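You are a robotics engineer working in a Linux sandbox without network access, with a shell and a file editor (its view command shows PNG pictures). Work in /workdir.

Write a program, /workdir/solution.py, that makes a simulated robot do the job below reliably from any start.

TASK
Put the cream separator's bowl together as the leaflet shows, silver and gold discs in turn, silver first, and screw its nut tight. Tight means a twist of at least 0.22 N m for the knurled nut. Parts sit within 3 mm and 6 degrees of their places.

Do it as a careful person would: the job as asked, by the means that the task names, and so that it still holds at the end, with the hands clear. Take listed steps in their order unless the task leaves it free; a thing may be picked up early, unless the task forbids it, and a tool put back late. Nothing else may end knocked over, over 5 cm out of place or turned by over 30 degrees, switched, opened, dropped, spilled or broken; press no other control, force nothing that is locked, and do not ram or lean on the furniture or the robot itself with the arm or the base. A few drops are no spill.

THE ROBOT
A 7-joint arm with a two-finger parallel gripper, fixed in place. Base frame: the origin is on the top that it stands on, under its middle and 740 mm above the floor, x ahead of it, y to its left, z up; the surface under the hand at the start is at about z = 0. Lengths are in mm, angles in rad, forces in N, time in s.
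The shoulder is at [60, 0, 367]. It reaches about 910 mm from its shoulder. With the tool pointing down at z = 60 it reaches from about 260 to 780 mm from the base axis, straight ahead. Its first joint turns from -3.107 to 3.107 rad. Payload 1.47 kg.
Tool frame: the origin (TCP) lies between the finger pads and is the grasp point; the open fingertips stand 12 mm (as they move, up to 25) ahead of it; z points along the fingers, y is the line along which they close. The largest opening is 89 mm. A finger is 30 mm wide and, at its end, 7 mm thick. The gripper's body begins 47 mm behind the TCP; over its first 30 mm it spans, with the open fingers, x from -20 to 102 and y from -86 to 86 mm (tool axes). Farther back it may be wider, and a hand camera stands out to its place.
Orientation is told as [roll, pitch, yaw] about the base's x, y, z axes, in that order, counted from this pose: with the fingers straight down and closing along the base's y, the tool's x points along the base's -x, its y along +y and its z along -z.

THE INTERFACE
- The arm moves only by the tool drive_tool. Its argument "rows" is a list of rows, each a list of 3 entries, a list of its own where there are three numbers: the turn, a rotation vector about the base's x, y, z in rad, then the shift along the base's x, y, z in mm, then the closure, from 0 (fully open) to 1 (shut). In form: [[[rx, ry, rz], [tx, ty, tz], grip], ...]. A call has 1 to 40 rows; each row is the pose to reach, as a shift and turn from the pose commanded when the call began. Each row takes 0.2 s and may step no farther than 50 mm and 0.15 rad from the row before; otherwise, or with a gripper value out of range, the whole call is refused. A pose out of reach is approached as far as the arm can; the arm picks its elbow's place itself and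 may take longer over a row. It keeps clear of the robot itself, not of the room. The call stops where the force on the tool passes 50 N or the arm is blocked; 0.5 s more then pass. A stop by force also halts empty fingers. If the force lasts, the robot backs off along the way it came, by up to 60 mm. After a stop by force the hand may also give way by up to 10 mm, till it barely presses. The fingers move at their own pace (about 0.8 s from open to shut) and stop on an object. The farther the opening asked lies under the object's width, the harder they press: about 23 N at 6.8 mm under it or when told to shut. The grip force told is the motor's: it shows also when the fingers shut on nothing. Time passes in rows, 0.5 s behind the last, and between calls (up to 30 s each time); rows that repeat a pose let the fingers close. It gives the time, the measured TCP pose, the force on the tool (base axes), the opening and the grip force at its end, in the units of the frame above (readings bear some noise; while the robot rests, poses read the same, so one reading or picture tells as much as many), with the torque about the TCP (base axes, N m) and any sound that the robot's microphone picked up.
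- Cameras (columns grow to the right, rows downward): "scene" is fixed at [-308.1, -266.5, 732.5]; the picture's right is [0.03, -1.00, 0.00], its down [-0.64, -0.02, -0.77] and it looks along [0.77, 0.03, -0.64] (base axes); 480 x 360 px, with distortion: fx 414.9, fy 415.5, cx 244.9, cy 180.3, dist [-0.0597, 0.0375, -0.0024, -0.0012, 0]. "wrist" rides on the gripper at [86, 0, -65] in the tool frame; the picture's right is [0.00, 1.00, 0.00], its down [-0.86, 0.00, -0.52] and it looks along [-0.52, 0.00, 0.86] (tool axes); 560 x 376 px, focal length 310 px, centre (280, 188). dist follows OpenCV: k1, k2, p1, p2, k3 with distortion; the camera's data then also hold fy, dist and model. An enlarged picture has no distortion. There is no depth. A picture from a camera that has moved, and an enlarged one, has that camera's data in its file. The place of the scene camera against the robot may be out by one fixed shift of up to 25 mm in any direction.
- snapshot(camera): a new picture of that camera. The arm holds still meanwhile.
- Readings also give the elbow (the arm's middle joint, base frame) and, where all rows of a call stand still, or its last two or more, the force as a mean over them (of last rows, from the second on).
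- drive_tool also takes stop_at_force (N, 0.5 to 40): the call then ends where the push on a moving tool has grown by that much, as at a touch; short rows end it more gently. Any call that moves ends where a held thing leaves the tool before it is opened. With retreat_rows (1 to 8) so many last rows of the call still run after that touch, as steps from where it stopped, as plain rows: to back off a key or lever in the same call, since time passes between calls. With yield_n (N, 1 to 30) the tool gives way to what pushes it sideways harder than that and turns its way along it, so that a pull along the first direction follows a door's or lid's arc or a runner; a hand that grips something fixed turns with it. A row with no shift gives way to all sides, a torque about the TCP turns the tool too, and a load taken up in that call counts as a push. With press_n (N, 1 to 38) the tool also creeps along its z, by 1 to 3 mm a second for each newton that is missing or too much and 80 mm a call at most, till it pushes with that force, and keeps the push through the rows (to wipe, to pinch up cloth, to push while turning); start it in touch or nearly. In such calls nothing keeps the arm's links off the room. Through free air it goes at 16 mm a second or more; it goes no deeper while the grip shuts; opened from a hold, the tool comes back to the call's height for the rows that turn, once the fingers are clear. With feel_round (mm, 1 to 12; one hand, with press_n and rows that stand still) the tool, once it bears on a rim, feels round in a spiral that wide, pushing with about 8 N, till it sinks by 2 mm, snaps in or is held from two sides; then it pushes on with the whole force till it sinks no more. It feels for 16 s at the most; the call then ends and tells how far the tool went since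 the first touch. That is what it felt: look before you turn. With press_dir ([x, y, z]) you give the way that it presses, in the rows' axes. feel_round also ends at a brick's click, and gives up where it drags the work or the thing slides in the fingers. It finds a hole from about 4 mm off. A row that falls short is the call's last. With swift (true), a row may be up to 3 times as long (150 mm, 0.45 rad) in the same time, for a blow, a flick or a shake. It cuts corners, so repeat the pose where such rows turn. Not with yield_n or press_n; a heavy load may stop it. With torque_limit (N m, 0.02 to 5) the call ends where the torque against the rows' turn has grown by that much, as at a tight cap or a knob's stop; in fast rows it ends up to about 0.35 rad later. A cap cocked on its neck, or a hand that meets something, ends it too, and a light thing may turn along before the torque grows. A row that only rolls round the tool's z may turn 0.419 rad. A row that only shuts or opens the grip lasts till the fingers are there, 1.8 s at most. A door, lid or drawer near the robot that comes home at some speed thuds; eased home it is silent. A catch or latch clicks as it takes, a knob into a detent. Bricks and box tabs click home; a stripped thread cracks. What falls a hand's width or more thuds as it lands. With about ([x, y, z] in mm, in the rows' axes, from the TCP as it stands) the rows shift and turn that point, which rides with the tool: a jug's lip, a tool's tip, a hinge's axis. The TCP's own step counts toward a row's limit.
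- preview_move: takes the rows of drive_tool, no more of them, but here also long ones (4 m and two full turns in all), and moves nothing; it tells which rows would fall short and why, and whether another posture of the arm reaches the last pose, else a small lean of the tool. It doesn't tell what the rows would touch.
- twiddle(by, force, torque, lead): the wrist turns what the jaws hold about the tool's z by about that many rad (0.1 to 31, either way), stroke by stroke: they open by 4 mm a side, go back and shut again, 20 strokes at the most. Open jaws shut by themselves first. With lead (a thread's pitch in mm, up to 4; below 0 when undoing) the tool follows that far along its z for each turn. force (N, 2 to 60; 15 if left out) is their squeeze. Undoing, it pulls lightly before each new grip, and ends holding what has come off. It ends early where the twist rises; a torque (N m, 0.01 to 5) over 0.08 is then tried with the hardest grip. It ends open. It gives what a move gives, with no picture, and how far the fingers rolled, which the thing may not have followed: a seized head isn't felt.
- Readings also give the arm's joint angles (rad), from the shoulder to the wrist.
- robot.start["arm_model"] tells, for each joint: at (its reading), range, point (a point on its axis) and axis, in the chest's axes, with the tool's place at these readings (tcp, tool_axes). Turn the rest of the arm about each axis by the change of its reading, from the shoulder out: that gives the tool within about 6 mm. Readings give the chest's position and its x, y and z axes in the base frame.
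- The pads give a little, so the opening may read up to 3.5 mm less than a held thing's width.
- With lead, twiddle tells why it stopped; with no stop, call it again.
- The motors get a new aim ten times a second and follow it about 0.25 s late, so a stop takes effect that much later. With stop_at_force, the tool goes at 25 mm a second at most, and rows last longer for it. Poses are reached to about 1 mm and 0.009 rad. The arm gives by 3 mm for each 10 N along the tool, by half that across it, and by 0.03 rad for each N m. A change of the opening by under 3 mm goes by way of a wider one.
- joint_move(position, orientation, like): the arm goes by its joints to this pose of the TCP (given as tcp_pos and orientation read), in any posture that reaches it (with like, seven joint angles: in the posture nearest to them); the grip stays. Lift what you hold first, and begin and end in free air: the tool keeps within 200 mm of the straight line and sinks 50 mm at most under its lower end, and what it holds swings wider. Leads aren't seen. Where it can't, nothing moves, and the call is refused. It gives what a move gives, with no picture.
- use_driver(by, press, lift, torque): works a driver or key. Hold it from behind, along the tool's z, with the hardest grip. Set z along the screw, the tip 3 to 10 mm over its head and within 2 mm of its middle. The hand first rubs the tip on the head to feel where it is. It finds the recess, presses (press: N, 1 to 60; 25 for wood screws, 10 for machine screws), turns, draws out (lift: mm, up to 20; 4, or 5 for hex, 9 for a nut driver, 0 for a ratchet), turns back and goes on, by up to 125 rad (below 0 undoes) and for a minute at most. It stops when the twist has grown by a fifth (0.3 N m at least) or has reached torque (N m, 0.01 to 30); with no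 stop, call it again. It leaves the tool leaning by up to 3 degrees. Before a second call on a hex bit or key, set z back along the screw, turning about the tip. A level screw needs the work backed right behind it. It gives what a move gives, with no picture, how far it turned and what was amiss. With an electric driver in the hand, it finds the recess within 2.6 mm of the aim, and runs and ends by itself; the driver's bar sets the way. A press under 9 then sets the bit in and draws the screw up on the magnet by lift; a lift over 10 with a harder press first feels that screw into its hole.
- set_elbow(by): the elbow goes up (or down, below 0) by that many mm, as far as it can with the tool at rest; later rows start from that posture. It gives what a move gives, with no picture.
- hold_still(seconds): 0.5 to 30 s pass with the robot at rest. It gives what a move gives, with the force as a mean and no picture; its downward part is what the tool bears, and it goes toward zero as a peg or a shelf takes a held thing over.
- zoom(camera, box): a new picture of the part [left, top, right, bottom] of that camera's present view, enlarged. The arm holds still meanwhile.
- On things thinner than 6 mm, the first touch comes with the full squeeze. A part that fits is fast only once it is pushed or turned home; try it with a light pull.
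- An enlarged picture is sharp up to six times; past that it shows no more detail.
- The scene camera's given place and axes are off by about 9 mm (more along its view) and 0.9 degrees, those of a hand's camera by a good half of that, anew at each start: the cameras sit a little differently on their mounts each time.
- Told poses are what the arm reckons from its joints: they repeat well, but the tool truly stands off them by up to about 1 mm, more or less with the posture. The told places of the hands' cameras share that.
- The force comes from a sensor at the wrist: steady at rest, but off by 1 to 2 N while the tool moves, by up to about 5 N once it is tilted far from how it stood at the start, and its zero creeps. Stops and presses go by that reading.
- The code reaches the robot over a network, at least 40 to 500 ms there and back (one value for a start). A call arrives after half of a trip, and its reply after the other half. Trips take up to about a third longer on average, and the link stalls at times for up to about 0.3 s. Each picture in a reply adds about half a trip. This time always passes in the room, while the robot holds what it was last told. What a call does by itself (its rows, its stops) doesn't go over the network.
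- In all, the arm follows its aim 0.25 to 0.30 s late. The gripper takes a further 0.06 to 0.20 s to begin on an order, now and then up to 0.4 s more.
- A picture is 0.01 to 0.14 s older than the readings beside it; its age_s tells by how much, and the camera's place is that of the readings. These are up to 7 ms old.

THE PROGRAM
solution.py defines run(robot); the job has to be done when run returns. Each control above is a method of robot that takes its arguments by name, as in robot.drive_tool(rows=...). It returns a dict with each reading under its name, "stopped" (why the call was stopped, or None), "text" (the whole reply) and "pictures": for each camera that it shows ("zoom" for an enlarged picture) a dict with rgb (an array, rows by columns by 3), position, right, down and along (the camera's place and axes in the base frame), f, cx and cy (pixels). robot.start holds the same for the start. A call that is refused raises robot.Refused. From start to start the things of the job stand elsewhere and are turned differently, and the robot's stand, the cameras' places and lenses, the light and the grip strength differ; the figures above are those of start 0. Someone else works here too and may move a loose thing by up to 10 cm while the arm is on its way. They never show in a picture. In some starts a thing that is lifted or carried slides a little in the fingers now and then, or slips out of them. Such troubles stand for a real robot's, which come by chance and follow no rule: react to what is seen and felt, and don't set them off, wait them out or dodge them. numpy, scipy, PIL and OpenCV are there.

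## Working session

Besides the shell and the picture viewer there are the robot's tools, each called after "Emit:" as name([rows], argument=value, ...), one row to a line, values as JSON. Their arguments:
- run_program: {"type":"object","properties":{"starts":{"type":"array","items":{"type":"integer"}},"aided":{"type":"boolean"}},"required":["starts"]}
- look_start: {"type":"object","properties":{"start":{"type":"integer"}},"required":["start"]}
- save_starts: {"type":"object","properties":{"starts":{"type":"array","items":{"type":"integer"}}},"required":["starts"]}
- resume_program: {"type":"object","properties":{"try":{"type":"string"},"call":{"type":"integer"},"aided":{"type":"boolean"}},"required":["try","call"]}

Start 0 reads:
time_s: 0.0
tcp_pos: [224.2, -395.2, 367.0]
orientation: [0.0, 0.0, 0.0]
ft_force: [0.0, 0.0, 0.0]
moment: [0.0, 0.0, 0.0]
grip_width: 88.9
grasp_force: 0.1
joint angles: [-1.243, -0.162, 0.061, 2.1, 0.01, 1.204, 1.955]
elbow: [64.1, -2.8, 665.0]
chest position: [-0.1, 0.1, 367.1]
chest axes: [[1.0, 0.0002, 0.0], [-0.0002, 1.0, 0.0], [0.0, 0.0, 1.0]]
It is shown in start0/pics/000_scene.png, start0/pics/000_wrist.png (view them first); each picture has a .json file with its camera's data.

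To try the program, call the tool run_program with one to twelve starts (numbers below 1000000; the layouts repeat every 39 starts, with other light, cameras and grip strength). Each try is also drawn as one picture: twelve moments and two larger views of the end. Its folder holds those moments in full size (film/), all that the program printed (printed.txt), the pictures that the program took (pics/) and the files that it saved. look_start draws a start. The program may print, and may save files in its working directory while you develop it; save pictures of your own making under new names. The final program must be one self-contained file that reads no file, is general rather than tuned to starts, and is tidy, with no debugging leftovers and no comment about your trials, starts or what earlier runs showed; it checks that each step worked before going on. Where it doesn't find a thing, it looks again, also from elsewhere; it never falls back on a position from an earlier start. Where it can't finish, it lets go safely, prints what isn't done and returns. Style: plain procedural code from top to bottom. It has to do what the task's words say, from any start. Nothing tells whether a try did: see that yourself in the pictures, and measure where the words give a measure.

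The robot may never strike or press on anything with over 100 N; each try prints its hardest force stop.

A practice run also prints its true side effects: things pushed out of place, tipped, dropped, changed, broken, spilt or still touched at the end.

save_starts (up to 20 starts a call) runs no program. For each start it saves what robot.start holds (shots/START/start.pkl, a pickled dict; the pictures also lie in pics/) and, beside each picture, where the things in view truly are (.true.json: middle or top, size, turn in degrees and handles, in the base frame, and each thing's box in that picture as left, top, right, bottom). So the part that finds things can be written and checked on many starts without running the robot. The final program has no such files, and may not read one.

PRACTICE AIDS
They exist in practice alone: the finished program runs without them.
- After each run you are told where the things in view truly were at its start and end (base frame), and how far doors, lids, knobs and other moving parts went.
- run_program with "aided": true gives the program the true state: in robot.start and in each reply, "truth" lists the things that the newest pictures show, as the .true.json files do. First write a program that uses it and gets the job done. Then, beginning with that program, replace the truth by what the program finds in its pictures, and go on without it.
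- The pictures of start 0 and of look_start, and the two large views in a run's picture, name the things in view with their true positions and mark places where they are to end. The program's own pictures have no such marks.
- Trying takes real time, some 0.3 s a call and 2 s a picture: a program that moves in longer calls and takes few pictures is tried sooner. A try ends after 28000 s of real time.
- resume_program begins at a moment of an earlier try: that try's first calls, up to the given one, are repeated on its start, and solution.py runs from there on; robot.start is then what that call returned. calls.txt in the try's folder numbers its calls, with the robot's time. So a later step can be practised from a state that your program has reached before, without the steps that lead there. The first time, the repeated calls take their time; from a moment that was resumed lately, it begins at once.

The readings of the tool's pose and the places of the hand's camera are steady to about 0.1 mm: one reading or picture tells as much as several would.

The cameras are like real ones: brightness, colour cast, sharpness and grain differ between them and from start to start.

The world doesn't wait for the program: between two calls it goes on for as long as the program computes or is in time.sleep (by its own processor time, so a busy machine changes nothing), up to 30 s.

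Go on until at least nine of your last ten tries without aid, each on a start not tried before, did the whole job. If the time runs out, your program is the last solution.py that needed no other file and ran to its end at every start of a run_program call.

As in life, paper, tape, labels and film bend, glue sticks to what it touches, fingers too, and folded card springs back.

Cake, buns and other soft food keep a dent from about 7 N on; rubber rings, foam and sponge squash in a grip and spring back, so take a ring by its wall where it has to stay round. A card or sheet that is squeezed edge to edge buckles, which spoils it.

```bash
cd /workdir && ls -laR . | head -50 && cat start0/pics/*.json; nproc; free -g; python3 -c "import cv2, scipy, numpy; print(cv2.__version__, scipy.__version__, numpy.__version__)"
```

```text
.:
total 16
drwxr-xr-x  4 agent agent 4096 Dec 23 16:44 .
drwxr-xr-x 22 root  root  4096 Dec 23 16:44 ..
drwxr-xr-x  2 agent agent 4096 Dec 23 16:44 pics
drwxr-xr-x  3 agent agent 4096 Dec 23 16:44 start0

./pics:
total 8
drwxr-xr-x 2 agent agent 4096 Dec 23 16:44 .
drwxr-xr-x 4 agent agent 4096 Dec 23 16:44 ..

./start0:
total 12
drwxr-xr-x 3 agent agent 4096 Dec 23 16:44 .
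drwxr-xr-x 4 agent agent 4096 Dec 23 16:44 ..
drwxr-xr-x 2 agent agent 4096 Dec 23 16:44 pics

./start0/pics:
total 580
drwxr-xr-x 2 agent agent   4096 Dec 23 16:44 .
drwxr-xr-x 3 agent agent   4096 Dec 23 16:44 ..
-rw-r--r-- 1 agent agent    277 Jan  1  1970 000_scene.json
-rw-r--r-- 1 agent agent 293720 Jan  1  1970 000_scene.png
-rw-r--r-- 1 agent agent    194 Jan  1  1970 000_wrist.json
-rw-r--r-- 1 agent agent 281029 Jan  1  1970 000_wrist.png
{"position": [-308.1, -266.5, 732.5], "right": [0.0332, -0.9994, 0.0], "down": [-0.6367, -0.0212, -0.7708], "along": [0.7704, 0.0256, -0.6371], "f": 414.9, "cx": 244.9, "cy": 180.3, "fy": 415.5, "dist": [-0.0597, 0.0375, -0.0024, -0.0012, 0], "model": "radial", "age_s": 0.064}{"position": [137.4, -395.2, 431.6], "right": [0.0006, 1.0, 0.0003], "down": [0.8564, -0.0006, 0.5164], "along": [0.5164, -0.0001, -0.8564], "f": 309.9, "cx": 280.0, "cy": 188.0, "age_s": 0.039}2
               total        used        free      shared  buff/cache   available
Mem:               3           0           3           0           0           3
Swap:              0           0           0
4.12.0 1.16.1 2.3.5
```

View /workdir/start0/pics/000_scene.png

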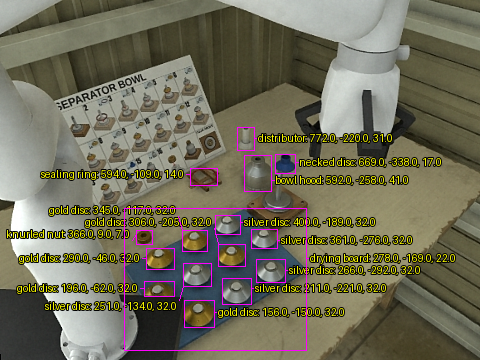

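View /workdir/start0/pics/000_wrist.png

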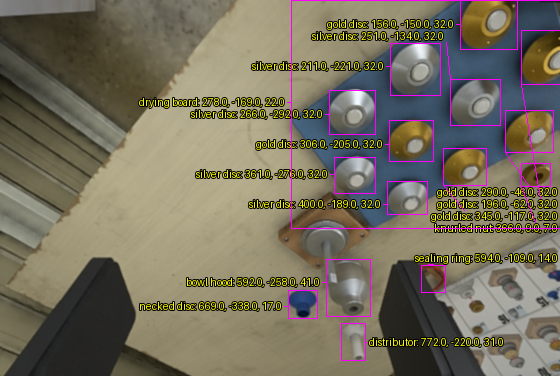

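Emit:
save_starts(starts=[0,1,2,3,4,5,6,7,8,9,10,11,12,13,14,15,16,17,18,19])

```text
shots/0: start.pkl, pics/000_scene.true.json, pics/000_wrist.true.json
shots/1: start.pkl, pics/000_scene.true.json, pics/000_wrist.true.json
shots/2: start.pkl, pics/000_scene.true.json, pics/000_wrist.true.json
shots/3: start.pkl, pics/000_scene.true.json, pics/000_wrist.true.json
shots/4: start.pkl, pics/000_scene.true.json, pics/000_wrist.true.json
shots/5: start.pkl, pics/000_scene.true.json, pics/000_wrist.true.json
shots/6: start.pkl, pics/000_scene.true.json, pics/000_wrist.true.json
shots/7: start.pkl, pics/000_scene.true.json, pics/000_wrist.true.json
shots/8: start.pkl, pics/000_scene.true.json, pics/000_wrist.true.json
shots/9: start.pkl, pics/000_scene.true.json, pics/000_wrist.true.json
shots/10: start.pkl, pics/000_scene.true.json, pics/000_wrist.true.json
shots/11: start.pkl, pics/000_scene.true.json, pics/000_wrist.true.json
shots/12: start.pkl, pics/000_scene.true.json, pics/000_wrist.true.json
shots/13: start.pkl, pics/000_scene.true.json, pics/000_wrist.true.json
shots/14: start.pkl, pics/000_scene.true.json, pics/000_wrist.true.json
shots/15: start.pkl, pics/000_scene.true.json, pics/000_wrist.true.json
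shots/16: start.pkl, pics/000_scene.true.json, pics/000_wrist.true.json
shots/17: start.pkl, pics/000_scene.true.json, pics/000_wrist.true.json
shots/18: start.pkl, pics/000_scene.true.json, pics/000_wrist.true.json
shots/19: start.pkl, pics/000_scene.true.json, pics/000_wrist.true.json
```

```bash
cd /workdir && ls -R shots/0 && cat shots/0/pics/*.true.json | head -150
```

```text
shots/0:
pics
start.pkl

shots/0/pics:
000_scene.json
000_scene.png
000_scene.true.json
000_wrist.json
000_wrist.png
000_wrist.true.json
{"time_s": 0.0, "things": [{"name": "silver disc", "centre": [251.0, -134.0, 32.0], "size": [60.0, 60.0, 16.0], "yaw": -52.0, "tilt": 0, "foot_top_z": [24.0, 41.0], "box": [183, 263, 211, 286]}, {"name": "gold disc", "centre": [156.0, -150.0, 32.0], "size": [60.0, 60.0, 16.0], "yaw": -52.0, "tilt": 0, "foot_top_z": [24.0, 41.0], "box": [184, 300, 214, 327]}, {"name": "silver disc", "centre": [211.0, -221.0, 32.0], "size": [60.0, 60.0, 16.0], "yaw": -52.0, "tilt": 0, "foot_top_z": [24.0, 41.0], "box": [222, 278, 251, 304]}, {"name": "gold disc", "centre": [290.0, -46.0, 32.0], "size": [60.0, 60.0, 16.0], "yaw": -52.0, "tilt": 0, "foot_top_z": [24.0, 41.0], "box": [146, 248, 174, 269]}, {"name": "silver disc", "centre": [400.0, -189.0, 32.0], "size": [60.0, 60.0, 16.0], "yaw": -52.0, "tilt": 0, "foot_top_z": [24.0, 41.0], "box": [215, 215, 240, 234]}, {"name": "gold disc", "centre": [196.0, -62.0, 32.0], "size": [60.0, 60.0, 16.0], "yaw": -52.0, "tilt": 0, "foot_top_z": [24.0, 41.0], "box": [144, 281, 174, 296]}, {"name": "silver disc", "centre": [266.0, -292.0, 32.0], "size": [60.0, 60.0, 16.0], "yaw": -52.0, "tilt": 0, "foot_top_z": [24.0, 41.0], "box": [256, 259, 285, 282]}, {"name": "gold disc", "centre": [306.0, -205.0, 32.0], "size": [60.0, 60.0, 16.0],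 "yaw": -52.0, "tilt": 0, "foot_top_z": [24.0, 41.0], "box": [218, 244, 245, 266]}, {"name": "silver disc", "centre": [361.0, -276.0, 32.0], "size": [60.0, 60.0, 16.0], "yaw": -52.0, "tilt": 0, "foot_top_z": [24.0, 41.0], "box": [251, 229, 277, 248]}, {"name": "gold disc", "centre": [345.0, -117.0, 32.0], "size": [60.0, 60.0, 16.0], "yaw": -52.0, "tilt": 0, "foot_top_z": [24.0, 41.0], "box": [182, 230, 207, 251]}, {"name": "sealing ring", "centre": [594.0, -109.0, 14.0], "size": [77.0, 77.0, 4.0], "yaw": -45.0, "tilt": 0, "foot_top_z": [12.0, 16.0], "box": [190, 168, 217, 185]}, {"name": "distributor", "centre": [772.0, -220.0, 31.0], "size": [52.0, 52.0, 62.0], "yaw": 140.0, "tilt": 0, "foot_top_z": [0.0, 62.0], "box": [237, 127, 254, 150]}, {"name": "necked disc", "centre": [669.0, -338.0, 17.0], "size": [60.0, 60.0, 34.0], "yaw": -52.0, "tilt": 0, "foot_top_z": [0.0, 34.0], "box": [275, 154, 295, 173]}, {"name": "bowl hood", "centre": [592.0, -258.0, 41.0], "size": [74.0, 72.0, 81.0], "yaw": 51.0, "tilt": 0, "foot_top_z": [0.0, 81.0], "box": [244, 155, 271, 191]}, {"name": "knurled nut", "centre": [366.0, 9.0, 7.0], "size": [34.0, 32.0, 14.0], "yaw": 141.0, "tilt": 0, "foot_top_z": [0.0, 14.0], "box": [136, 230, 152, 244]}, {"name": "drying board", "centre": [278.0, -169.0, 22.0], "size": [330.0, 240.0, 44.0], "yaw": -52.0, "tilt": 0, "foot_top_z": [0.0, 44.0], "box": [124, 208, 306, 350]}]}{"time_s": 0.0, "things": [{"name": "silver disc", "centre": [251.0, -134.0, 32.0], "size": [60.0, 60.0, 16.0], "yaw": -52.0, "tilt": 0, "foot_top_z": [24.0, 41.0], "box": [450, 79, 500, 125]}, {"name": "gold disc", "centre": [156.0, -150.0, 32.0], "size": [60.0, 60.0, 16.0], "yaw": -52.0, "tilt": 0, "foot_top_z": [24.0, 41.0], "box": [460, 0, 517, 49]}, {"name": "silver disc", "centre":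 [211.0, -221.0, 32.0], "size": [60.0, 60.0, 16.0], "yaw": -52.0, "tilt": 0, "foot_top_z": [24.0, 41.0], "box": [390, 43, 440, 95]}, {"name": "gold disc", "centre": [290.0, -46.0, 32.0], "size": [60.0, 60.0, 16.0], "yaw": -52.0, "tilt": 0, "foot_top_z": [24.0, 41.0], "box": [505, 110, 553, 152]}, {"name": "silver disc", "centre": [400.0, -189.0, 32.0], "size": [60.0, 60.0, 16.0], "yaw": -52.0, "tilt": 0, "foot_top_z": [24.0, 41.0], "box": [387, 181, 427, 214]}, {"name": "gold disc", "centre": [196.0, -62.0, 32.0], "size": [60.0, 60.0, 16.0], "yaw": -52.0, "tilt": 0, "foot_top_z": [24.0, 41.0], "box": [521, 30, 560, 84]}, {"name": "silver disc", "centre": [266.0, -292.0, 32.0], "size": [60.0, 60.0, 16.0], "yaw": -52.0, "tilt": 0, "foot_top_z": [24.0, 41.0], "box": [329, 90, 375, 134]}, {"name": "gold disc", "centre": [306.0, -205.0, 32.0], "size": [60.0, 60.0, 16.0], "yaw": -52.0, "tilt": 0, "foot_top_z": [24.0, 41.0], "box": [389, 120, 433, 161]}, {"name": "silver disc", "centre": [361.0, -276.0, 32.0], "size": [60.0, 60.0, 16.0], "yaw": -52.0, "tilt": 0, "foot_top_z": [24.0, 41.0], "box": [334, 157, 375, 193]}, {"name": "gold disc", "centre": [345.0, -117.0, 32.0], "size": [60.0, 60.0, 16.0], "yaw": -52.0, "tilt": 0, "foot_top_z": [24.0, 41.0], "box": [443, 148, 486, 185]}, {"name": "sealing ring", "centre": [594.0, -109.0, 14.0], "size": [77.0, 77.0, 4.0], "yaw": -45.0, "tilt": 0, "foot_top_z": [12.0, 16.0], "box": [421, 265, 445, 292]}, {"name": "distributor", "centre": [772.0, -220.0, 31.0], "size": [52.0, 52.0, 62.0], "yaw": 140.0, "tilt": 0, "foot_top_z": [0.0, 62.0], "box": [341, 323, 365, 360]}, {"name": "necked disc", "centre": [669.0, -338.0, 17.0], "size": [60.0, 60.0, 34.0], "yaw": -52.0, "tilt": 0, "foot_top_z": [0.0, 34.0], "box": [288, 290, 317, 318]}, {"name":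 "bowl hood", "centre": [592.0, -258.0, 41.0], "size": [74.0, 72.0, 81.0], "yaw": 51.0, "tilt": 0, "foot_top_z": [0.0, 81.0], "box": [326, 259, 370, 316]}, {"name": "knurled nut", "centre": [366.0, 9.0, 7.0], "size": [34.0, 32.0, 14.0], "yaw": 141.0, "tilt": 0, "foot_top_z": [0.0, 14.0], "box": [521, 163, 550, 186]}, {"name": "drying board", "centre": [278.0, -169.0, 22.0], "size": [330.0, 240.0, 44.0], "yaw": -52.0, "tilt": 0, "foot_top_z": [0.0, 44.0], "box": [291, 0, 560, 228]}]}
```

```bash
cd /workdir && mkdir -p my && cat > my/mont.py <<'EOF'
import sys, cv2, numpy as np
def mont(files, cols, out, scale=1.0):
    ims=[cv2.imread(f) if isinstance(f,str) else f for f in files]
    ims=[cv2.resize(i,None,fx=scale,fy=scale,interpolation=cv2.INTER_AREA if scale<1 else cv2.INTER_CUBIC) for i in ims]
    h=max(i.shape[0] for i in ims); w=max(i.shape[1] for i in ims)
    rows=(len(ims)+cols-1)//cols
    M=np.zeros((rows*h,cols*w,3),np.uint8)
    for k,i in enumerate(ims):
        M[(k//cols)*h:(k//cols)*h+i.shape[0],(k%cols)*w:(k%cols)*w+i.shape[1]]=i
    cv2.imwrite(out,M)
if __name__=='__main__':
    mont(sys.argv[4:],int(sys.argv[2]),sys.argv[1],float(sys.argv[3]))
EOF
python3 my/mont.py my/m1.png 4 1 $(for i in 0 1 2 3 4 5 6 7 8 9 10 11; do echo shots/$i/pics/000_scene.png; done)
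python3 - <<'EOF'
import pickle
s=pickle.load(open('/workdir/shots/0/start.pkl','rb'))
for k,v in s.items():
    if k!='pictures': print(k,v)
print({k:{a:(b.shape if a=='rgb' else b) for a,b in v.items()} for k,v in s['pictures'].items()})
EOF
```

```text
stopped None
text time_s: 0.0
tcp_pos: [224.2, -395.2, 367.0]
orientation: [0.0, 0.0, 0.0]
ft_force: [0.0, 0.0, 0.0]
moment: [0.0, 0.0, 0.0]
grip_width: 88.9
grasp_force: 0.1
joint angles: [-1.243, -0.162, 0.061, 2.1, 0.01, 1.204, 1.955]
elbow: [64.1, -2.8, 665.0]
chest position: [-0.1, 0.1, 367.1]
chest axes: [[1.0, 0.0002, 0.0], [-0.0002, 1.0, 0.0], [0.0, 0.0, 1.0]]
time_s 0.0
tcp_pos [224.2, -395.2, 367.0]
orientation [0.0, 0.0, 0.0]
ft_force [0.0, 0.0, 0.0]
moment [0.0, 0.0, 0.0]
grip_width 88.9
grasp_force 0.1
joint angles [-1.243, -0.162, 0.061, 2.1, 0.01, 1.204, 1.955]
elbow [64.1, -2.8, 665.0]
chest position [-0.1, 0.1, 367.1]
chest axes [[1.0, 0.0002, 0.0], [-0.0002, 1.0, 0.0], [0.0, 0.0, 1.0]]
arm_model {'at': [-1.24355, -0.16214, 0.06178, 2.1005, 0.011, 1.20358, 1.95529], 'range': [[-3.05433, 3.05433], [-2.02458, 2.05949], [-3.05433, 3.05433], [-0.05236, 3.15905], [-3.05433, 3.05433], [-1.65806, 3.10669], [-3.05433, 3.05433]], 'point': [[60.0, 0.0, 0.0], [60.0, 0.0, 0.0], [44.8, 44.8, 289.2], [64.5, -3.1, 297.7], [195.6, -324.9, 246.8], [195.6, -324.9, 246.8], [224.1, -395.3, 149.8]], 'axis': [[0.0, 0.0, 1.0], [0.9469, 0.3215, 0.0], [-0.0519, 0.1529, 0.9869], [0.9255, 0.3786, -0.01], [0.35, -0.865, -0.3595], [0.927, 0.375, 0.0003], [0.0001, 0.0006, -1.0]], 'slides': [False, False, False, False, False, False, False], 'tcp': [224.1, -395.2, 0.0], 'tool_axes': [[-1.0, 0.0001, -0.0001], [0.0001, 1.0, 0.0006], [0.0001, 0.0006, -1.0]]}
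{'scene': {'position': array([-308.1, -266.5,  732.5]), 'right': array([ 0.0332, -0.9994,  0.    ]), 'down': array([-0.6367, -0.0212, -0.7708]), 'along': array([ 0.7704,  0.0256, -0.6371]), 'f': 414.9, 'cx': 244.9, 'cy': 180.3, 'fy': 415.5, 'dist': array([-0.0597,  0.0375, -0.0024, -0.0012,  0.    ]), 'model': 'radial', 'age_s': 0.064, 'rgb': (360, 480, 3)}, 'wrist': {'position': array([ 137.4, -395.2,  431.6]), 'right': array([6.e-04, 1.e+00, 3.e-04]), 'down': array([ 8.564e-01, -6.000e-04,  5.164e-01]), 'along': array([ 5.164e-01, -1.000e-04, -8.564e-01]), 'f': 309.9, 'cx': 280.0, 'cy': 188.0, 'age_s': 0.039, 'rgb': (376, 560, 3)}}
```

View /workdir/my/m1.png

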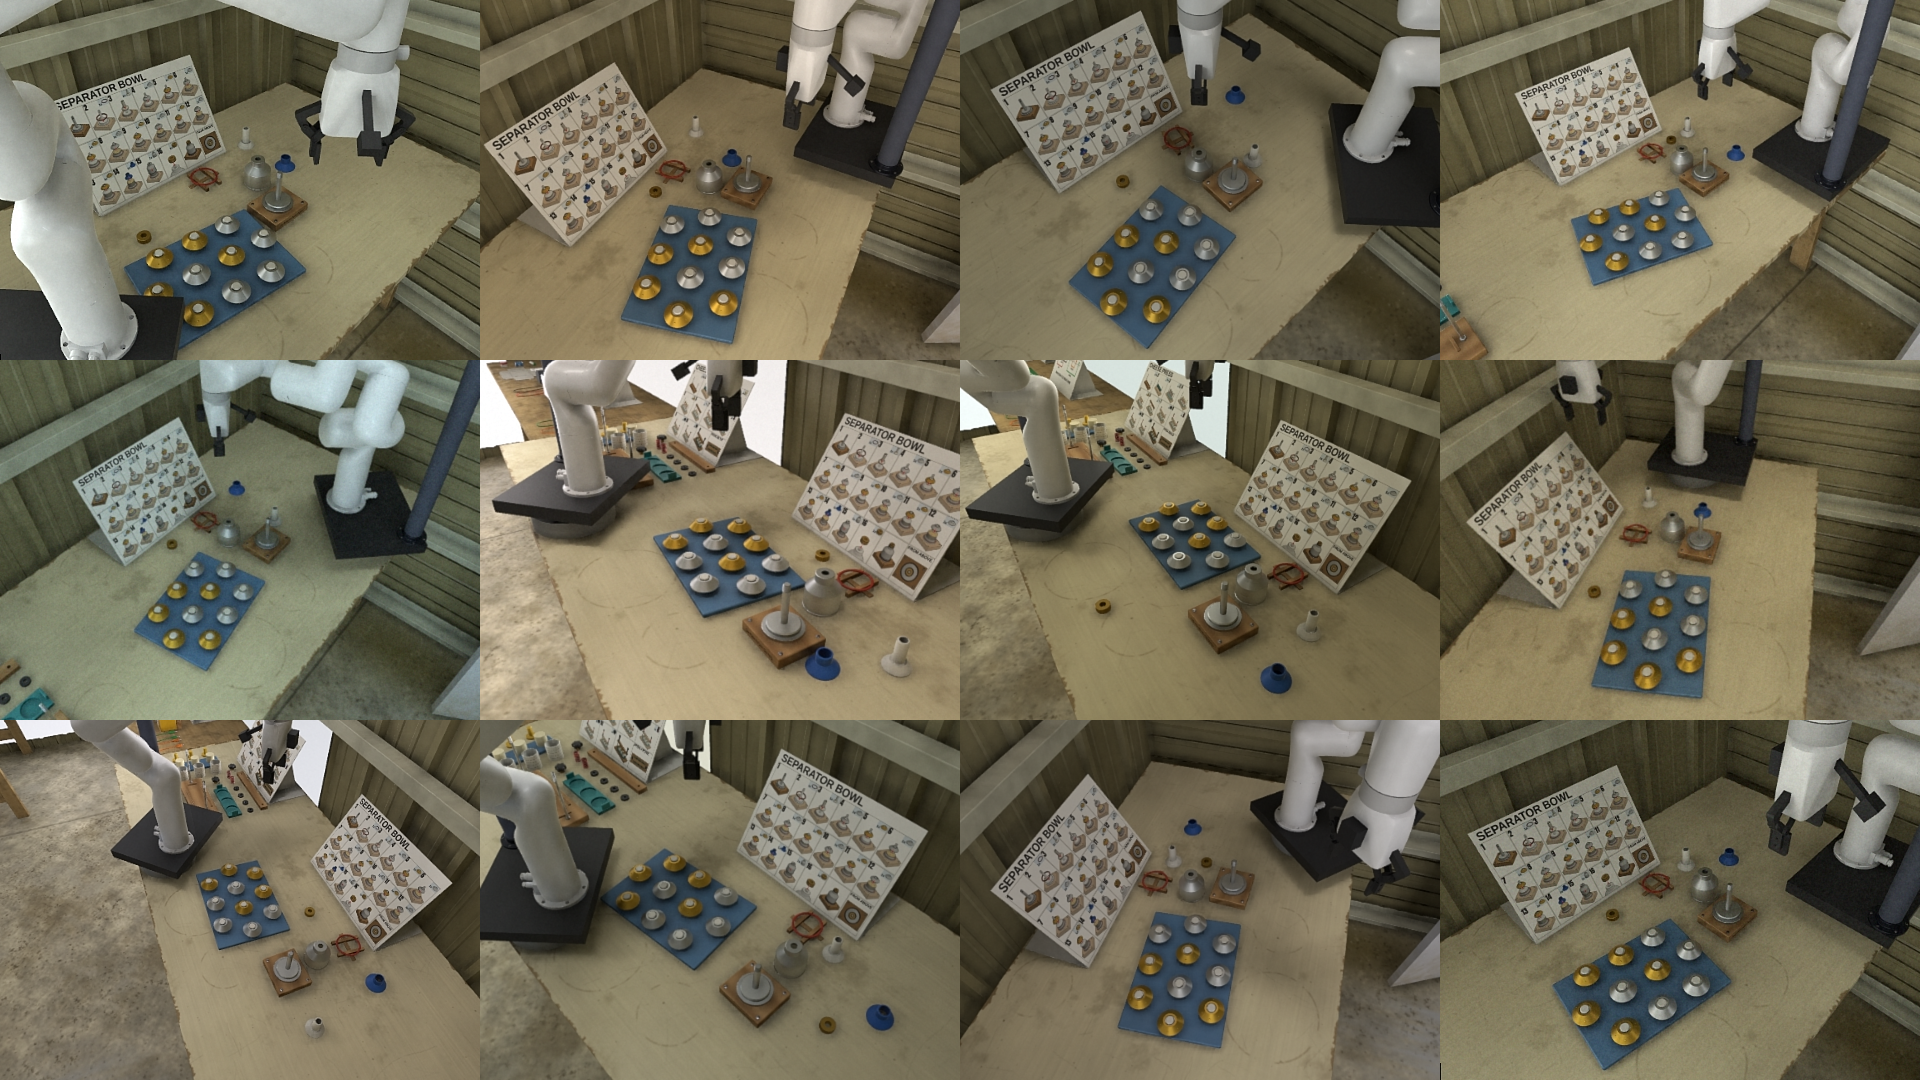

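Emit:
save_starts(starts=[20,21,22,23,24,25,26,27,28,29,30,31,32,33,34,35,36,37,38])

```text
shots/20: start.pkl, pics/000_scene.true.json, pics/000_wrist.true.json
shots/21: start.pkl, pics/000_scene.true.json, pics/000_wrist.true.json
shots/22: start.pkl, pics/000_scene.true.json, pics/000_wrist.true.json
shots/23: start.pkl, pics/000_scene.true.json, pics/000_wrist.true.json
shots/24: start.pkl, pics/000_scene.true.json, pics/000_wrist.true.json
shots/25: start.pkl, pics/000_scene.true.json, pics/000_wrist.true.json
shots/26: start.pkl, pics/000_scene.true.json, pics/000_wrist.true.json
shots/27: start.pkl, pics/000_scene.true.json, pics/000_wrist.true.json
shots/28: start.pkl, pics/000_scene.true.json, pics/000_wrist.true.json
shots/29: start.pkl, pics/000_scene.true.json, pics/000_wrist.true.json
shots/30: start.pkl, pics/000_scene.true.json, pics/000_wrist.true.json
shots/31: start.pkl, pics/000_scene.true.json, pics/000_wrist.true.json
shots/32: start.pkl, pics/000_scene.true.json, pics/000_wrist.true.json
shots/33: start.pkl, pics/000_scene.true.json, pics/000_wrist.true.json
shots/34: start.pkl, pics/000_scene.true.json, pics/000_wrist.true.json
shots/35: start.pkl, pics/000_scene.true.json, pics/000_wrist.true.json
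shots/36: start.pkl, pics/000_scene.true.json, pics/000_wrist.true.json
shots/37: start.pkl, pics/000_scene.true.json, pics/000_wrist.true.json
shots/38: start.pkl, pics/000_scene.true.json, pics/000_wrist.true.json
```

```bash
cd /workdir && cat > solution.py <<'EOF'
import numpy as np, cv2
def run(robot):
    for i,b in enumerate([[0,10,230,190],[5,50,115,135],[80,20,190,105],[30,110,140,195],[110,75,220,160], [180,100,320,215]]):
        r=robot.zoom(camera='scene',box=b)
        print(r['text'], r['pictures']['zoom']['rgb'].shape)
EOF
python3 - <<'EOF'
import json,pickle,numpy as np
for s in range(39):
    T={}
    L=[]
    for c in ('scene','wrist'):
        for t in json.load(open(f'/workdir/shots/{s}/pics/000_{c}.true.json'))['things']:
            k=(t['name'],tuple(t['centre']))
            if k not in T: T[k]=t
    st=pickle.load(open(f'/workdir/shots/{s}/start.pkl','rb'))
    print(s,st['tcp_pos'],st['orientation'],len(T),' '.join(f"{t['name'][:4]}{tuple(int(x) for x in t['centre'])}" for t in T.values() if 'silver' not in t['name'] and 'gold' not in t['name']), 'rmin/max disc',[int(f([np.hypot(*t['centre'][:2]) for t in T.values() if t['name'] in('silver disc','gold disc')])) for f in (min,max)])
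EOF
```

```text
0 [224.2, -395.2, 367.0] [0.0, 0.0, 0.0] 16 seal(594, -109, 14) dist(772, -220, 31) neck(669, -338, 17) bowl(592, -258, 41) knur(366, 9, 7) dryi(278, -169, 22) rmin/max disc [205, 454]
1 [93.6, 388.7, 334.4] [0.0, 0.0, 0.0] 16 seal(443, 379, 14) dist(486, 181, 31) neck(317, 247, 17) bowl(322, 373, 41) knur(436, 475, 7) dryi(214, 622, 22) rmin/max disc [534, 780]
2 [479.2, 66.0, 350.1] [-0.003, -0.002, 0.002] 16 seal(551, -58, 14) dist(341, -3, 31) neck(392, -235, 17) bowl(486, 39, 41) knur(683, 89, 7) ring(551, -58, 6) rmin/max disc [530, 769]
3 [211.6, 319.6, 322.2] [-0.002, 0.002, -0.001] 16 seal(433, 370, 14) dist(433, 199, 31) neck(232, 175, 17) bowl(309, 349, 41) knur(437, 275, 7) ring(433, 370, 6) rmin/max disc [518, 788]
4 [459.6, -53.5, 312.7] [0.0, 0.0, 0.0] 16 seal(519, -37, 14) dist(286, -22, 31) neck(400, -192, 17) bowl(444, 44, 41) knur(629, 57, 7) ring(519, -37, 6) rmin/max disc [498, 739]
5 [455.1, -83.4, 335.2] [-0.002, 0.002, 0.002] 16 seal(747, -110, 14) dist(825, -329, 31) neck(701, -363, 17) bowl(682, -196, 41) knur(670, -22, 7) dryi(450, -95, 22) rmin/max disc [337, 583]
6 [456.7, 74.7, 372.8] [-0.002, 0.0, 0.0] 16 seal(718, -88, 14) dist(772, -254, 31) neck(712, -384, 17) bowl(635, -167, 41) knur(317, -289, 7) dryi(446, 7, 22) rmin/max disc [323, 570]
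7 [330.4, -210.6, 337.9] [0.0, -0.002, 0.0] 16 seal(399, -74, 14) dist(233, -93, 31) neck(231, 96, 17) bowl(361, 35, 41) knur(637, -93, 7) sepa(503, -254, 133) rmin/max disc [556, 826]
8 [373.1, 118.3, 389.3] [0.0, 0.0, 0.0] 16 seal(733, -114, 14) dist(711, -396, 31) neck(839, -200, 17) bowl(654, -194, 41) knur(584, -35, 7) dryi(348, -84, 22) rmin/max disc [236, 481]
9 [376.5, 105.5, 386.0] [0.0, 0.002, 0.0] 16 seal(647, -18, 14) dist(704, -92, 31) neck(787, -250, 17) bowl(599, -125, 41) knur(669, -274, 7) dryi(322, 45, 22) rmin/max disc [201, 448]
10 [278.2, 392.1, 371.9] [0.0, 0.0, 0.0] 15 seal(513, -46, 14) dist(428, -101, 31) neck(310, -205, 17) bowl(431, 36, 41) knur(343, -43, 7) rmin/max disc [502, 742]
11 [39.4, 425.6, 415.9] [0.0, 0.0, -0.002] 15 seal(445, 380, 14) dist(444, 259, 31) neck(369, 152, 17) bowl(326, 309, 41) knur(446, 536, 7) rmin/max disc [534, 800]
12 [399.9, 168.3, 358.0] [0.002, -0.002, 0.0] 16 seal(512, 99, 14) dist(383, -13, 31) neck(291, 107, 17) bowl(422, 149, 41) knur(697, 309, 7) ring(512, 99, 6) rmin/max disc [574, 833]
13 [343.7, 309.5, 414.9] [0.0, -0.002, -0.002] 16 seal(431, 277, 14) dist(342, 152, 31) neck(391, -6, 17) bowl(324, 278, 41) knur(469, 542, 7) ring(431, 277, 6) rmin/max disc [476, 745]
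14 [325.9, 365.3, 367.7] [0.0, 0.0, 0.0] 16 seal(474, -46, 14) dist(279, -25, 31) neck(301, 90, 17) bowl(508, 88, 41) knur(436, -165, 7) dryi(565, 377, 22) rmin/max disc [551, 810]
15 [85.5, 408.8, 316.5] [-0.002, 0.0, 0.0] 16 seal(445, 380, 14) dist(328, 185, 31) neck(334, 326, 17) bowl(279, 45, 41) knur(225, 154, 7) dryi(177, 651, 22) rmin/max disc [555, 798]
16 [-116.0, 393.0, 374.4] [0.001, 0.0, 0.0] 15 seal(445, 380, 14) dist(255, 132, 31) neck(337, 244, 17) bowl(332, 344, 41) knur(454, 268, 7) rmin/max disc [509, 766]
17 [392.7, 361.6, 361.1] [0.0, 0.0, 0.0] 16 seal(562, 389, 14) dist(841, 220, 31) neck(731, 148, 17) bowl(563, 260, 41) knur(657, 316, 7) sepa(470, 549, 133) rmin/max disc [227, 475]
18 [408.9, 238.6, 356.4] [0.002, 0.0, 0.003] 16 seal(445, 380, 14) dist(279, 208, 31) neck(430, 85, 17) bowl(324, 316, 41) knur(436, 475, 7) ring(445, 380, 6) rmin/max disc [561, 804]
19 [106.1, 420.2, 384.4] [0.0, 0.002, -0.004] 15 seal(411, 287, 14) dist(276, 102, 31) neck(110, 280, 17) bowl(280, 323, 41) knur(178, 179, 7) rmin/max disc [578, 819]
20 [452.4, -95.3, 322.1] [0.005, 0.0, -0.002] 16 seal(682, -124, 14) dist(826, -213, 31) neck(759, -324, 17) bowl(596, -221, 41) knur(583, -435, 7) dryi(395, -100, 22) rmin/max disc [285, 529]
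21 [380.3, -197.9, 408.9] [0.002, -0.002, 0.0] 16 seal(405, -76, 14) dist(255, -70, 31) neck(293, 82, 17) bowl(428, 41, 41) knur(599, -110, 7) sepa(523, -259, 133) rmin/max disc [552, 821]
22 [239.1, 384.0, 394.1] [0.0, -0.002, -0.002] 16 seal(446, 363, 14) dist(389, 192, 31) neck(268, 193, 17) bowl(335, 355, 41) knur(458, 560, 7) ring(446, 363, 6) rmin/max disc [551, 796]
23 [263.3, -247.9, 392.9] [0.0, 0.0, 0.0] 15 seal(630, -169, 14) dist(818, -320, 31) neck(686, -385, 17) bowl(264, -305, 41) knur(501, 91, 7) rmin/max disc [258, 504]
24 [392.1, 244.9, 380.9] [0.0, 0.001, 0.002] 16 seal(502, 44, 14) dist(237, 20, 31) neck(295, -137, 17) bowl(412, 99, 41) knur(759, 249, 7) dryi(511, 379, 22) rmin/max disc [505, 768]
25 [281.5, -380.8, 321.4] [0.0, -0.002, 0.0] 16 seal(664, -159, 14) dist(684, -313, 31) neck(832, -243, 17) bowl(743, -394, 41) knur(575, -2, 7) dryi(362, -85, 22) rmin/max disc [246, 501]
26 [456.7, -76.6, 372.8] [0.0, 0.0, 0.002] 16 seal(718, -88, 14) dist(848, -222, 31) neck(730, -398, 17) bowl(657, -208, 41) knur(548, 77, 7) dryi(417, -83, 22) rmin/max disc [301, 548]
27 [462.9, -1.3, 333.1] [0.0, 0.0, -0.002] 16 seal(583, -46, 14) dist(429, -197, 31) neck(356, -93, 17) bowl(509, 45, 41) knur(433, 359, 7) ring(583, -46, 6) rmin/max disc [587, 828]
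28 [258.7, -282.0, 338.6] [0.0, 0.0, 0.0] 16 seal(634, -104, 14) dist(811, -244, 31) neck(650, -253, 17) bowl(547, -176, 41) knur(468, 95, 7) dryi(345, -39, 22) rmin/max disc [223, 470]
29 [246.7, 318.3, 361.3] [-0.002, -0.002, 0.0] 15 seal(513, 25, 14) dist(315, -110, 31) neck(409, -29, 17) bowl(257, 79, 41) knur(628, 121, 7) rmin/max disc [525, 795]
30 [439.9, 303.7, 341.5] [0.002, -0.002, 0.0] 16 seal(428, 355, 14) dist(476, 150, 31) neck(260, 186, 17) bowl(314, 361, 41) knur(440, 592, 7) ring(428, 355, 6) rmin/max disc [564, 829]
31 [433.8, 297.2, 360.5] [0.0, 0.0, 0.0] 16 seal(568, -58, 14) dist(340, -192, 31) neck(276, -83, 17) bowl(508, 35, 41) knur(708, 74, 7) dryi(623, 271, 22) rmin/max disc [561, 802]
32 [450.9, -106.0, 353.7] [0.0, 0.0, 0.002] 16 seal(698, -78, 14) dist(856, -202, 31) neck(683, -355, 17) bowl(606, -145, 41) knur(535, 90, 7) dryi(375, -41, 22) rmin/max disc [256, 500]
33 [366.2, 138.0, 381.4] [0.0, 0.0, 0.0] 16 seal(430, 332, 14) dist(389, 151, 31) neck(221, 236, 17) bowl(309, 380, 41) knur(445, 534, 7) ring(430, 332, 6) rmin/max disc [563, 816]
34 [309.0, 433.5, 383.7] [0.002, 0.0, 0.0] 16 seal(525, 47, 14) dist(196, 154, 31) neck(284, -28, 17) bowl(396, 81, 41) knur(743, 265, 7) dryi(501, 399, 22) rmin/max disc [521, 761]
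35 [456.8, -76.8, 310.4] [0.0, 0.0, 0.0] 16 seal(656, 32, 14) dist(258, -154, 31) neck(331, -20, 17) bowl(470, -6, 41) knur(526, -132, 7) ring(656, 32, 6) rmin/max disc [570, 815]
36 [384.4, 323.4, 415.2] [0.0, 0.0, 0.0] 16 seal(584, -38, 14) dist(485, -192, 31) neck(283, 15, 17) bowl(487, 23, 41) knur(764, 200, 7) dryi(575, 347, 22) rmin/max disc [546, 798]
37 [423.5, -154.7, 378.8] [0.0, -0.002, -0.002] 16 seal(730, -195, 14) dist(836, -294, 31) neck(665, -344, 17) bowl(594, -228, 41) knur(387, 69, 7) dryi(327, -104, 22) rmin/max disc [227, 467]
38 [365.3, 136.7, 317.4] [0.0, 0.0, 0.0] 16 seal(682, -53, 14) dist(758, -144, 31) neck(712, -303, 17) bowl(615, -146, 41) knur(615, -315, 7) dryi(446, 43, 22) rmin/max disc [326, 569]
```

Emit:
run_program(starts=[2])

```text
start 2: the program ran to its end; ended at 2 s after 6 calls; force stops 0; side effects: none; picture: runs/003_start2/film.png
truly, at the start (base frame, mm): silver disc middle [601.0, 336.0, 32.0], turned -124.0 degrees; gold disc middle [556.0, 421.0, 32.0], turned -124.0 degrees; silver disc middle [505.0, 346.0, 32.0], turned -124.0 degrees; gold disc middle [696.0, 326.0, 32.0], turned -124.0 degrees; silver disc middle [595.0, 177.0, 32.0], turned -124.0 degrees; gold disc middle [651.0, 410.0, 32.0], turned -124.0 degrees; silver disc middle [455.0, 272.0, 32.0], turned -124.0 degrees; gold disc middle [550.0, 261.0, 32.0], turned -124.0 degrees; silver disc middle [500.0, 187.0, 32.0], turned -124.0 degrees; gold disc middle [646.0, 251.0, 32.0], turned -124.0 degrees; sealing ring middle [551.0, -58.0, 14.0], turned -144.0 degrees; distributor middle [341.0, -3.0, 31.0], turned 10.0 degrees; necked disc middle [392.0, -235.0, 17.0], turned 80.0 degrees; bowl hood middle [486.0, 39.0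, 41.0], turned -149.0 degrees; knurled nut middle [683.0, 89.0, 7.0], turned -144.0 degrees; ring rest middle [551.0, -58.0, 6.0], turned -144.0 degrees
truly, at the end (base frame, mm): silver disc middle [601.0, 336.0, 32.0], turned -124.0 degrees; gold disc middle [556.0, 421.0, 32.0], turned -124.0 degrees; silver disc middle [505.0, 346.0, 32.0], turned -124.0 degrees; gold disc middle [696.0, 326.0, 32.0], turned -124.0 degrees; silver disc middle [595.0, 177.0, 32.0], turned -124.0 degrees; gold disc middle [651.0, 410.0, 32.0], turned -124.0 degrees; silver disc middle [455.0, 272.0, 32.0], turned -124.0 degrees; gold disc middle [550.0, 261.0, 32.0], turned -124.0 degrees; silver disc middle [500.0, 187.0, 32.0], turned -124.0 degrees; gold disc middle [646.0, 251.0, 32.0], turned -124.0 degrees; sealing ring middle [551.0, -58.0, 14.0], turned -144.0 degrees; distributor middle [341.0, -3.0, 31.0], turned 10.0 degrees; necked disc middle [392.0, -235.0, 17.0], turned 80.0 degrees; bowl hood middle [486.0, 39.0, 41.0], turned -149.0 degrees; knurled nut middle [683.0, 89.0, 7.0], turned -144.0 degrees; ring rest middle [551.0, -58.0, 6.0], turned -144.0 degrees
1.96 times; it has an f, cx and cy of its own (358, 480, 3)
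4.15 times; it has an f, cx and cy of its own (358, 480, 3)
4.15 times; it has an f, cx and cy of its own (358, 480, 3)
4.17 times; it has an f, cx and cy of its own (358, 480, 3)
4.19 times; it has an f, cx and cy of its own (358, 480, 3)
3.11 times; it has an f, cx and cy of its own (358, 480, 3)
```

```bash
cd /workdir && ls -R runs/003_start2 | head -50; python3 my/mont.py my/m1.png 2 2 runs/003_start2/pics/*zoom.png
```

```text
runs/003_start2:
calls.txt
film
film.png
pics
printed.txt
solution.py

runs/003_start2/film:
00_0s.png
01_0s.png
02_0s.png
03_0s.png
04_0s.png
05_0s.png
06_2s.png
07_2s.png
08_2s.png
09_2s.png
10_2s.png
11_2s.png

runs/003_start2/pics:
000_scene.json
000_scene.png
000_wrist.json
000_wrist.png
001_zoom.json
001_zoom.png
002_zoom.json
002_zoom.png
003_zoom.json
003_zoom.png
004_zoom.json
004_zoom.png
005_zoom.json
005_zoom.png
006_zoom.json
006_zoom.png
```

View /workdir/my/m1.png

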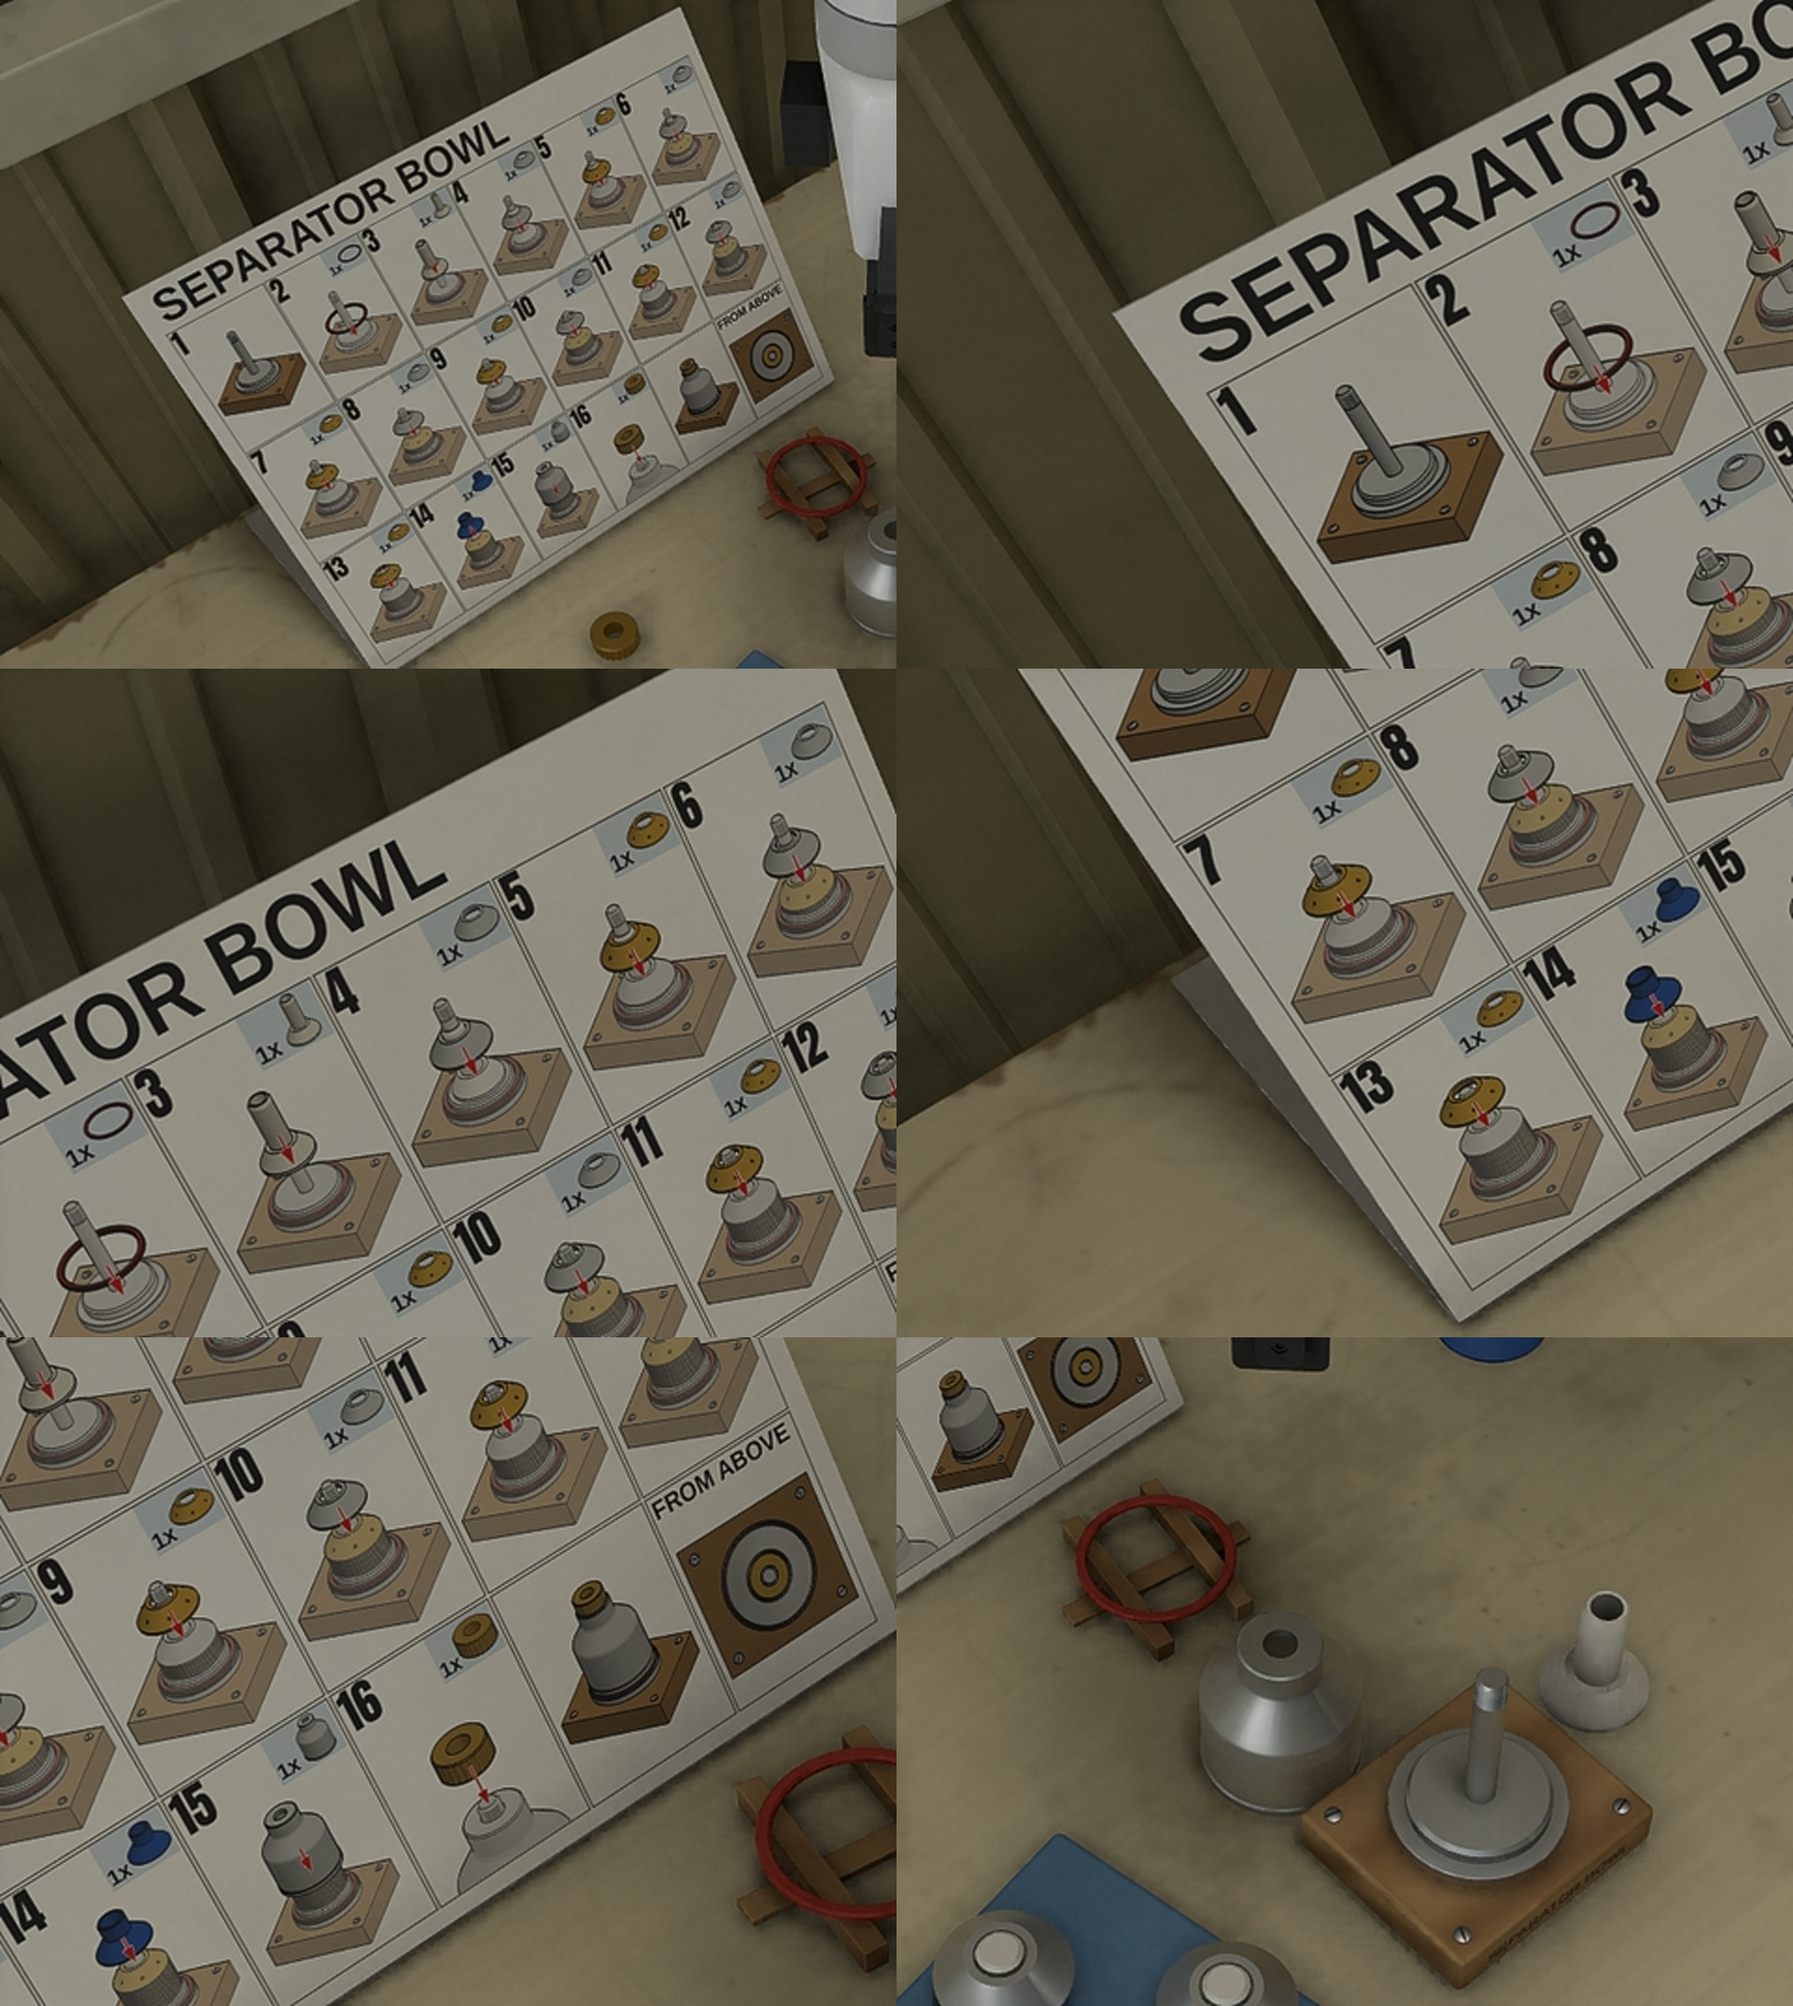

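```bash
cd /workdir && python3 - <<'EOF'
import json,pickle,numpy as np,collections
D=collections.defaultdict(list)
for s in range(39):
    T={}
    for c in ('scene','wrist'):
        for t in json.load(open(f'/workdir/shots/{s}/pics/000_{c}.true.json'))['things']:
            k=(t['name'],tuple(t['centre']))
            if k not in T: T[k]=t
    for t in T.values():
        D[t['name']].append((tuple(t['size']),tuple(t['foot_top_z']),tuple(k for k in t if k not in('name','centre','size','yaw','tilt','foot_top_z','box'))))
for k,v in D.items(): print(k,collections.Counter(v))
EOF
python3 my/mont.py my/m1.png 4 1 $(for i in 12 13 14 15 16 17 18 19 20 21 22 23 24 25 26 27; do echo shots/$i/pics/000_scene.png; done)
python3 my/mont.py my/m2.png 4 0.85 $(for i in 1 2 3 4 5 6 7 8 9 10 11 12 13 14 15 16; do echo shots/$i/pics/000_wrist.png; done)
```

```text
silver disc Counter({((60.0, 60.0, 16.0), (24.0, 41.0), ()): 195})
gold disc Counter({((60.0, 60.0, 16.0), (24.0, 41.0), ()): 195})
sealing ring Counter({((77.0, 77.0, 4.0), (12.0, 16.0), ()): 39})
distributor Counter({((52.0, 52.0, 62.0), (0.0, 62.0), ()): 39})
necked disc Counter({((60.0, 60.0, 34.0), (0.0, 34.0), ()): 39})
bowl hood Counter({((74.0, 72.0, 81.0), (0.0, 81.0), ()): 39})
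knurled nut Counter({((34.0, 32.0, 14.0), (0.0, 14.0), ()): 39})
drying board Counter({((330.0, 240.0, 44.0), (0.0, 44.0), ()): 19})
ring rest Counter({((100.0, 90.0, 12.0), (0.0, 12.0), ()): 11})
separator leaflet Counter({((420.0, 193.0, 265.0), (0.0, 265.0), ()): 3})
```

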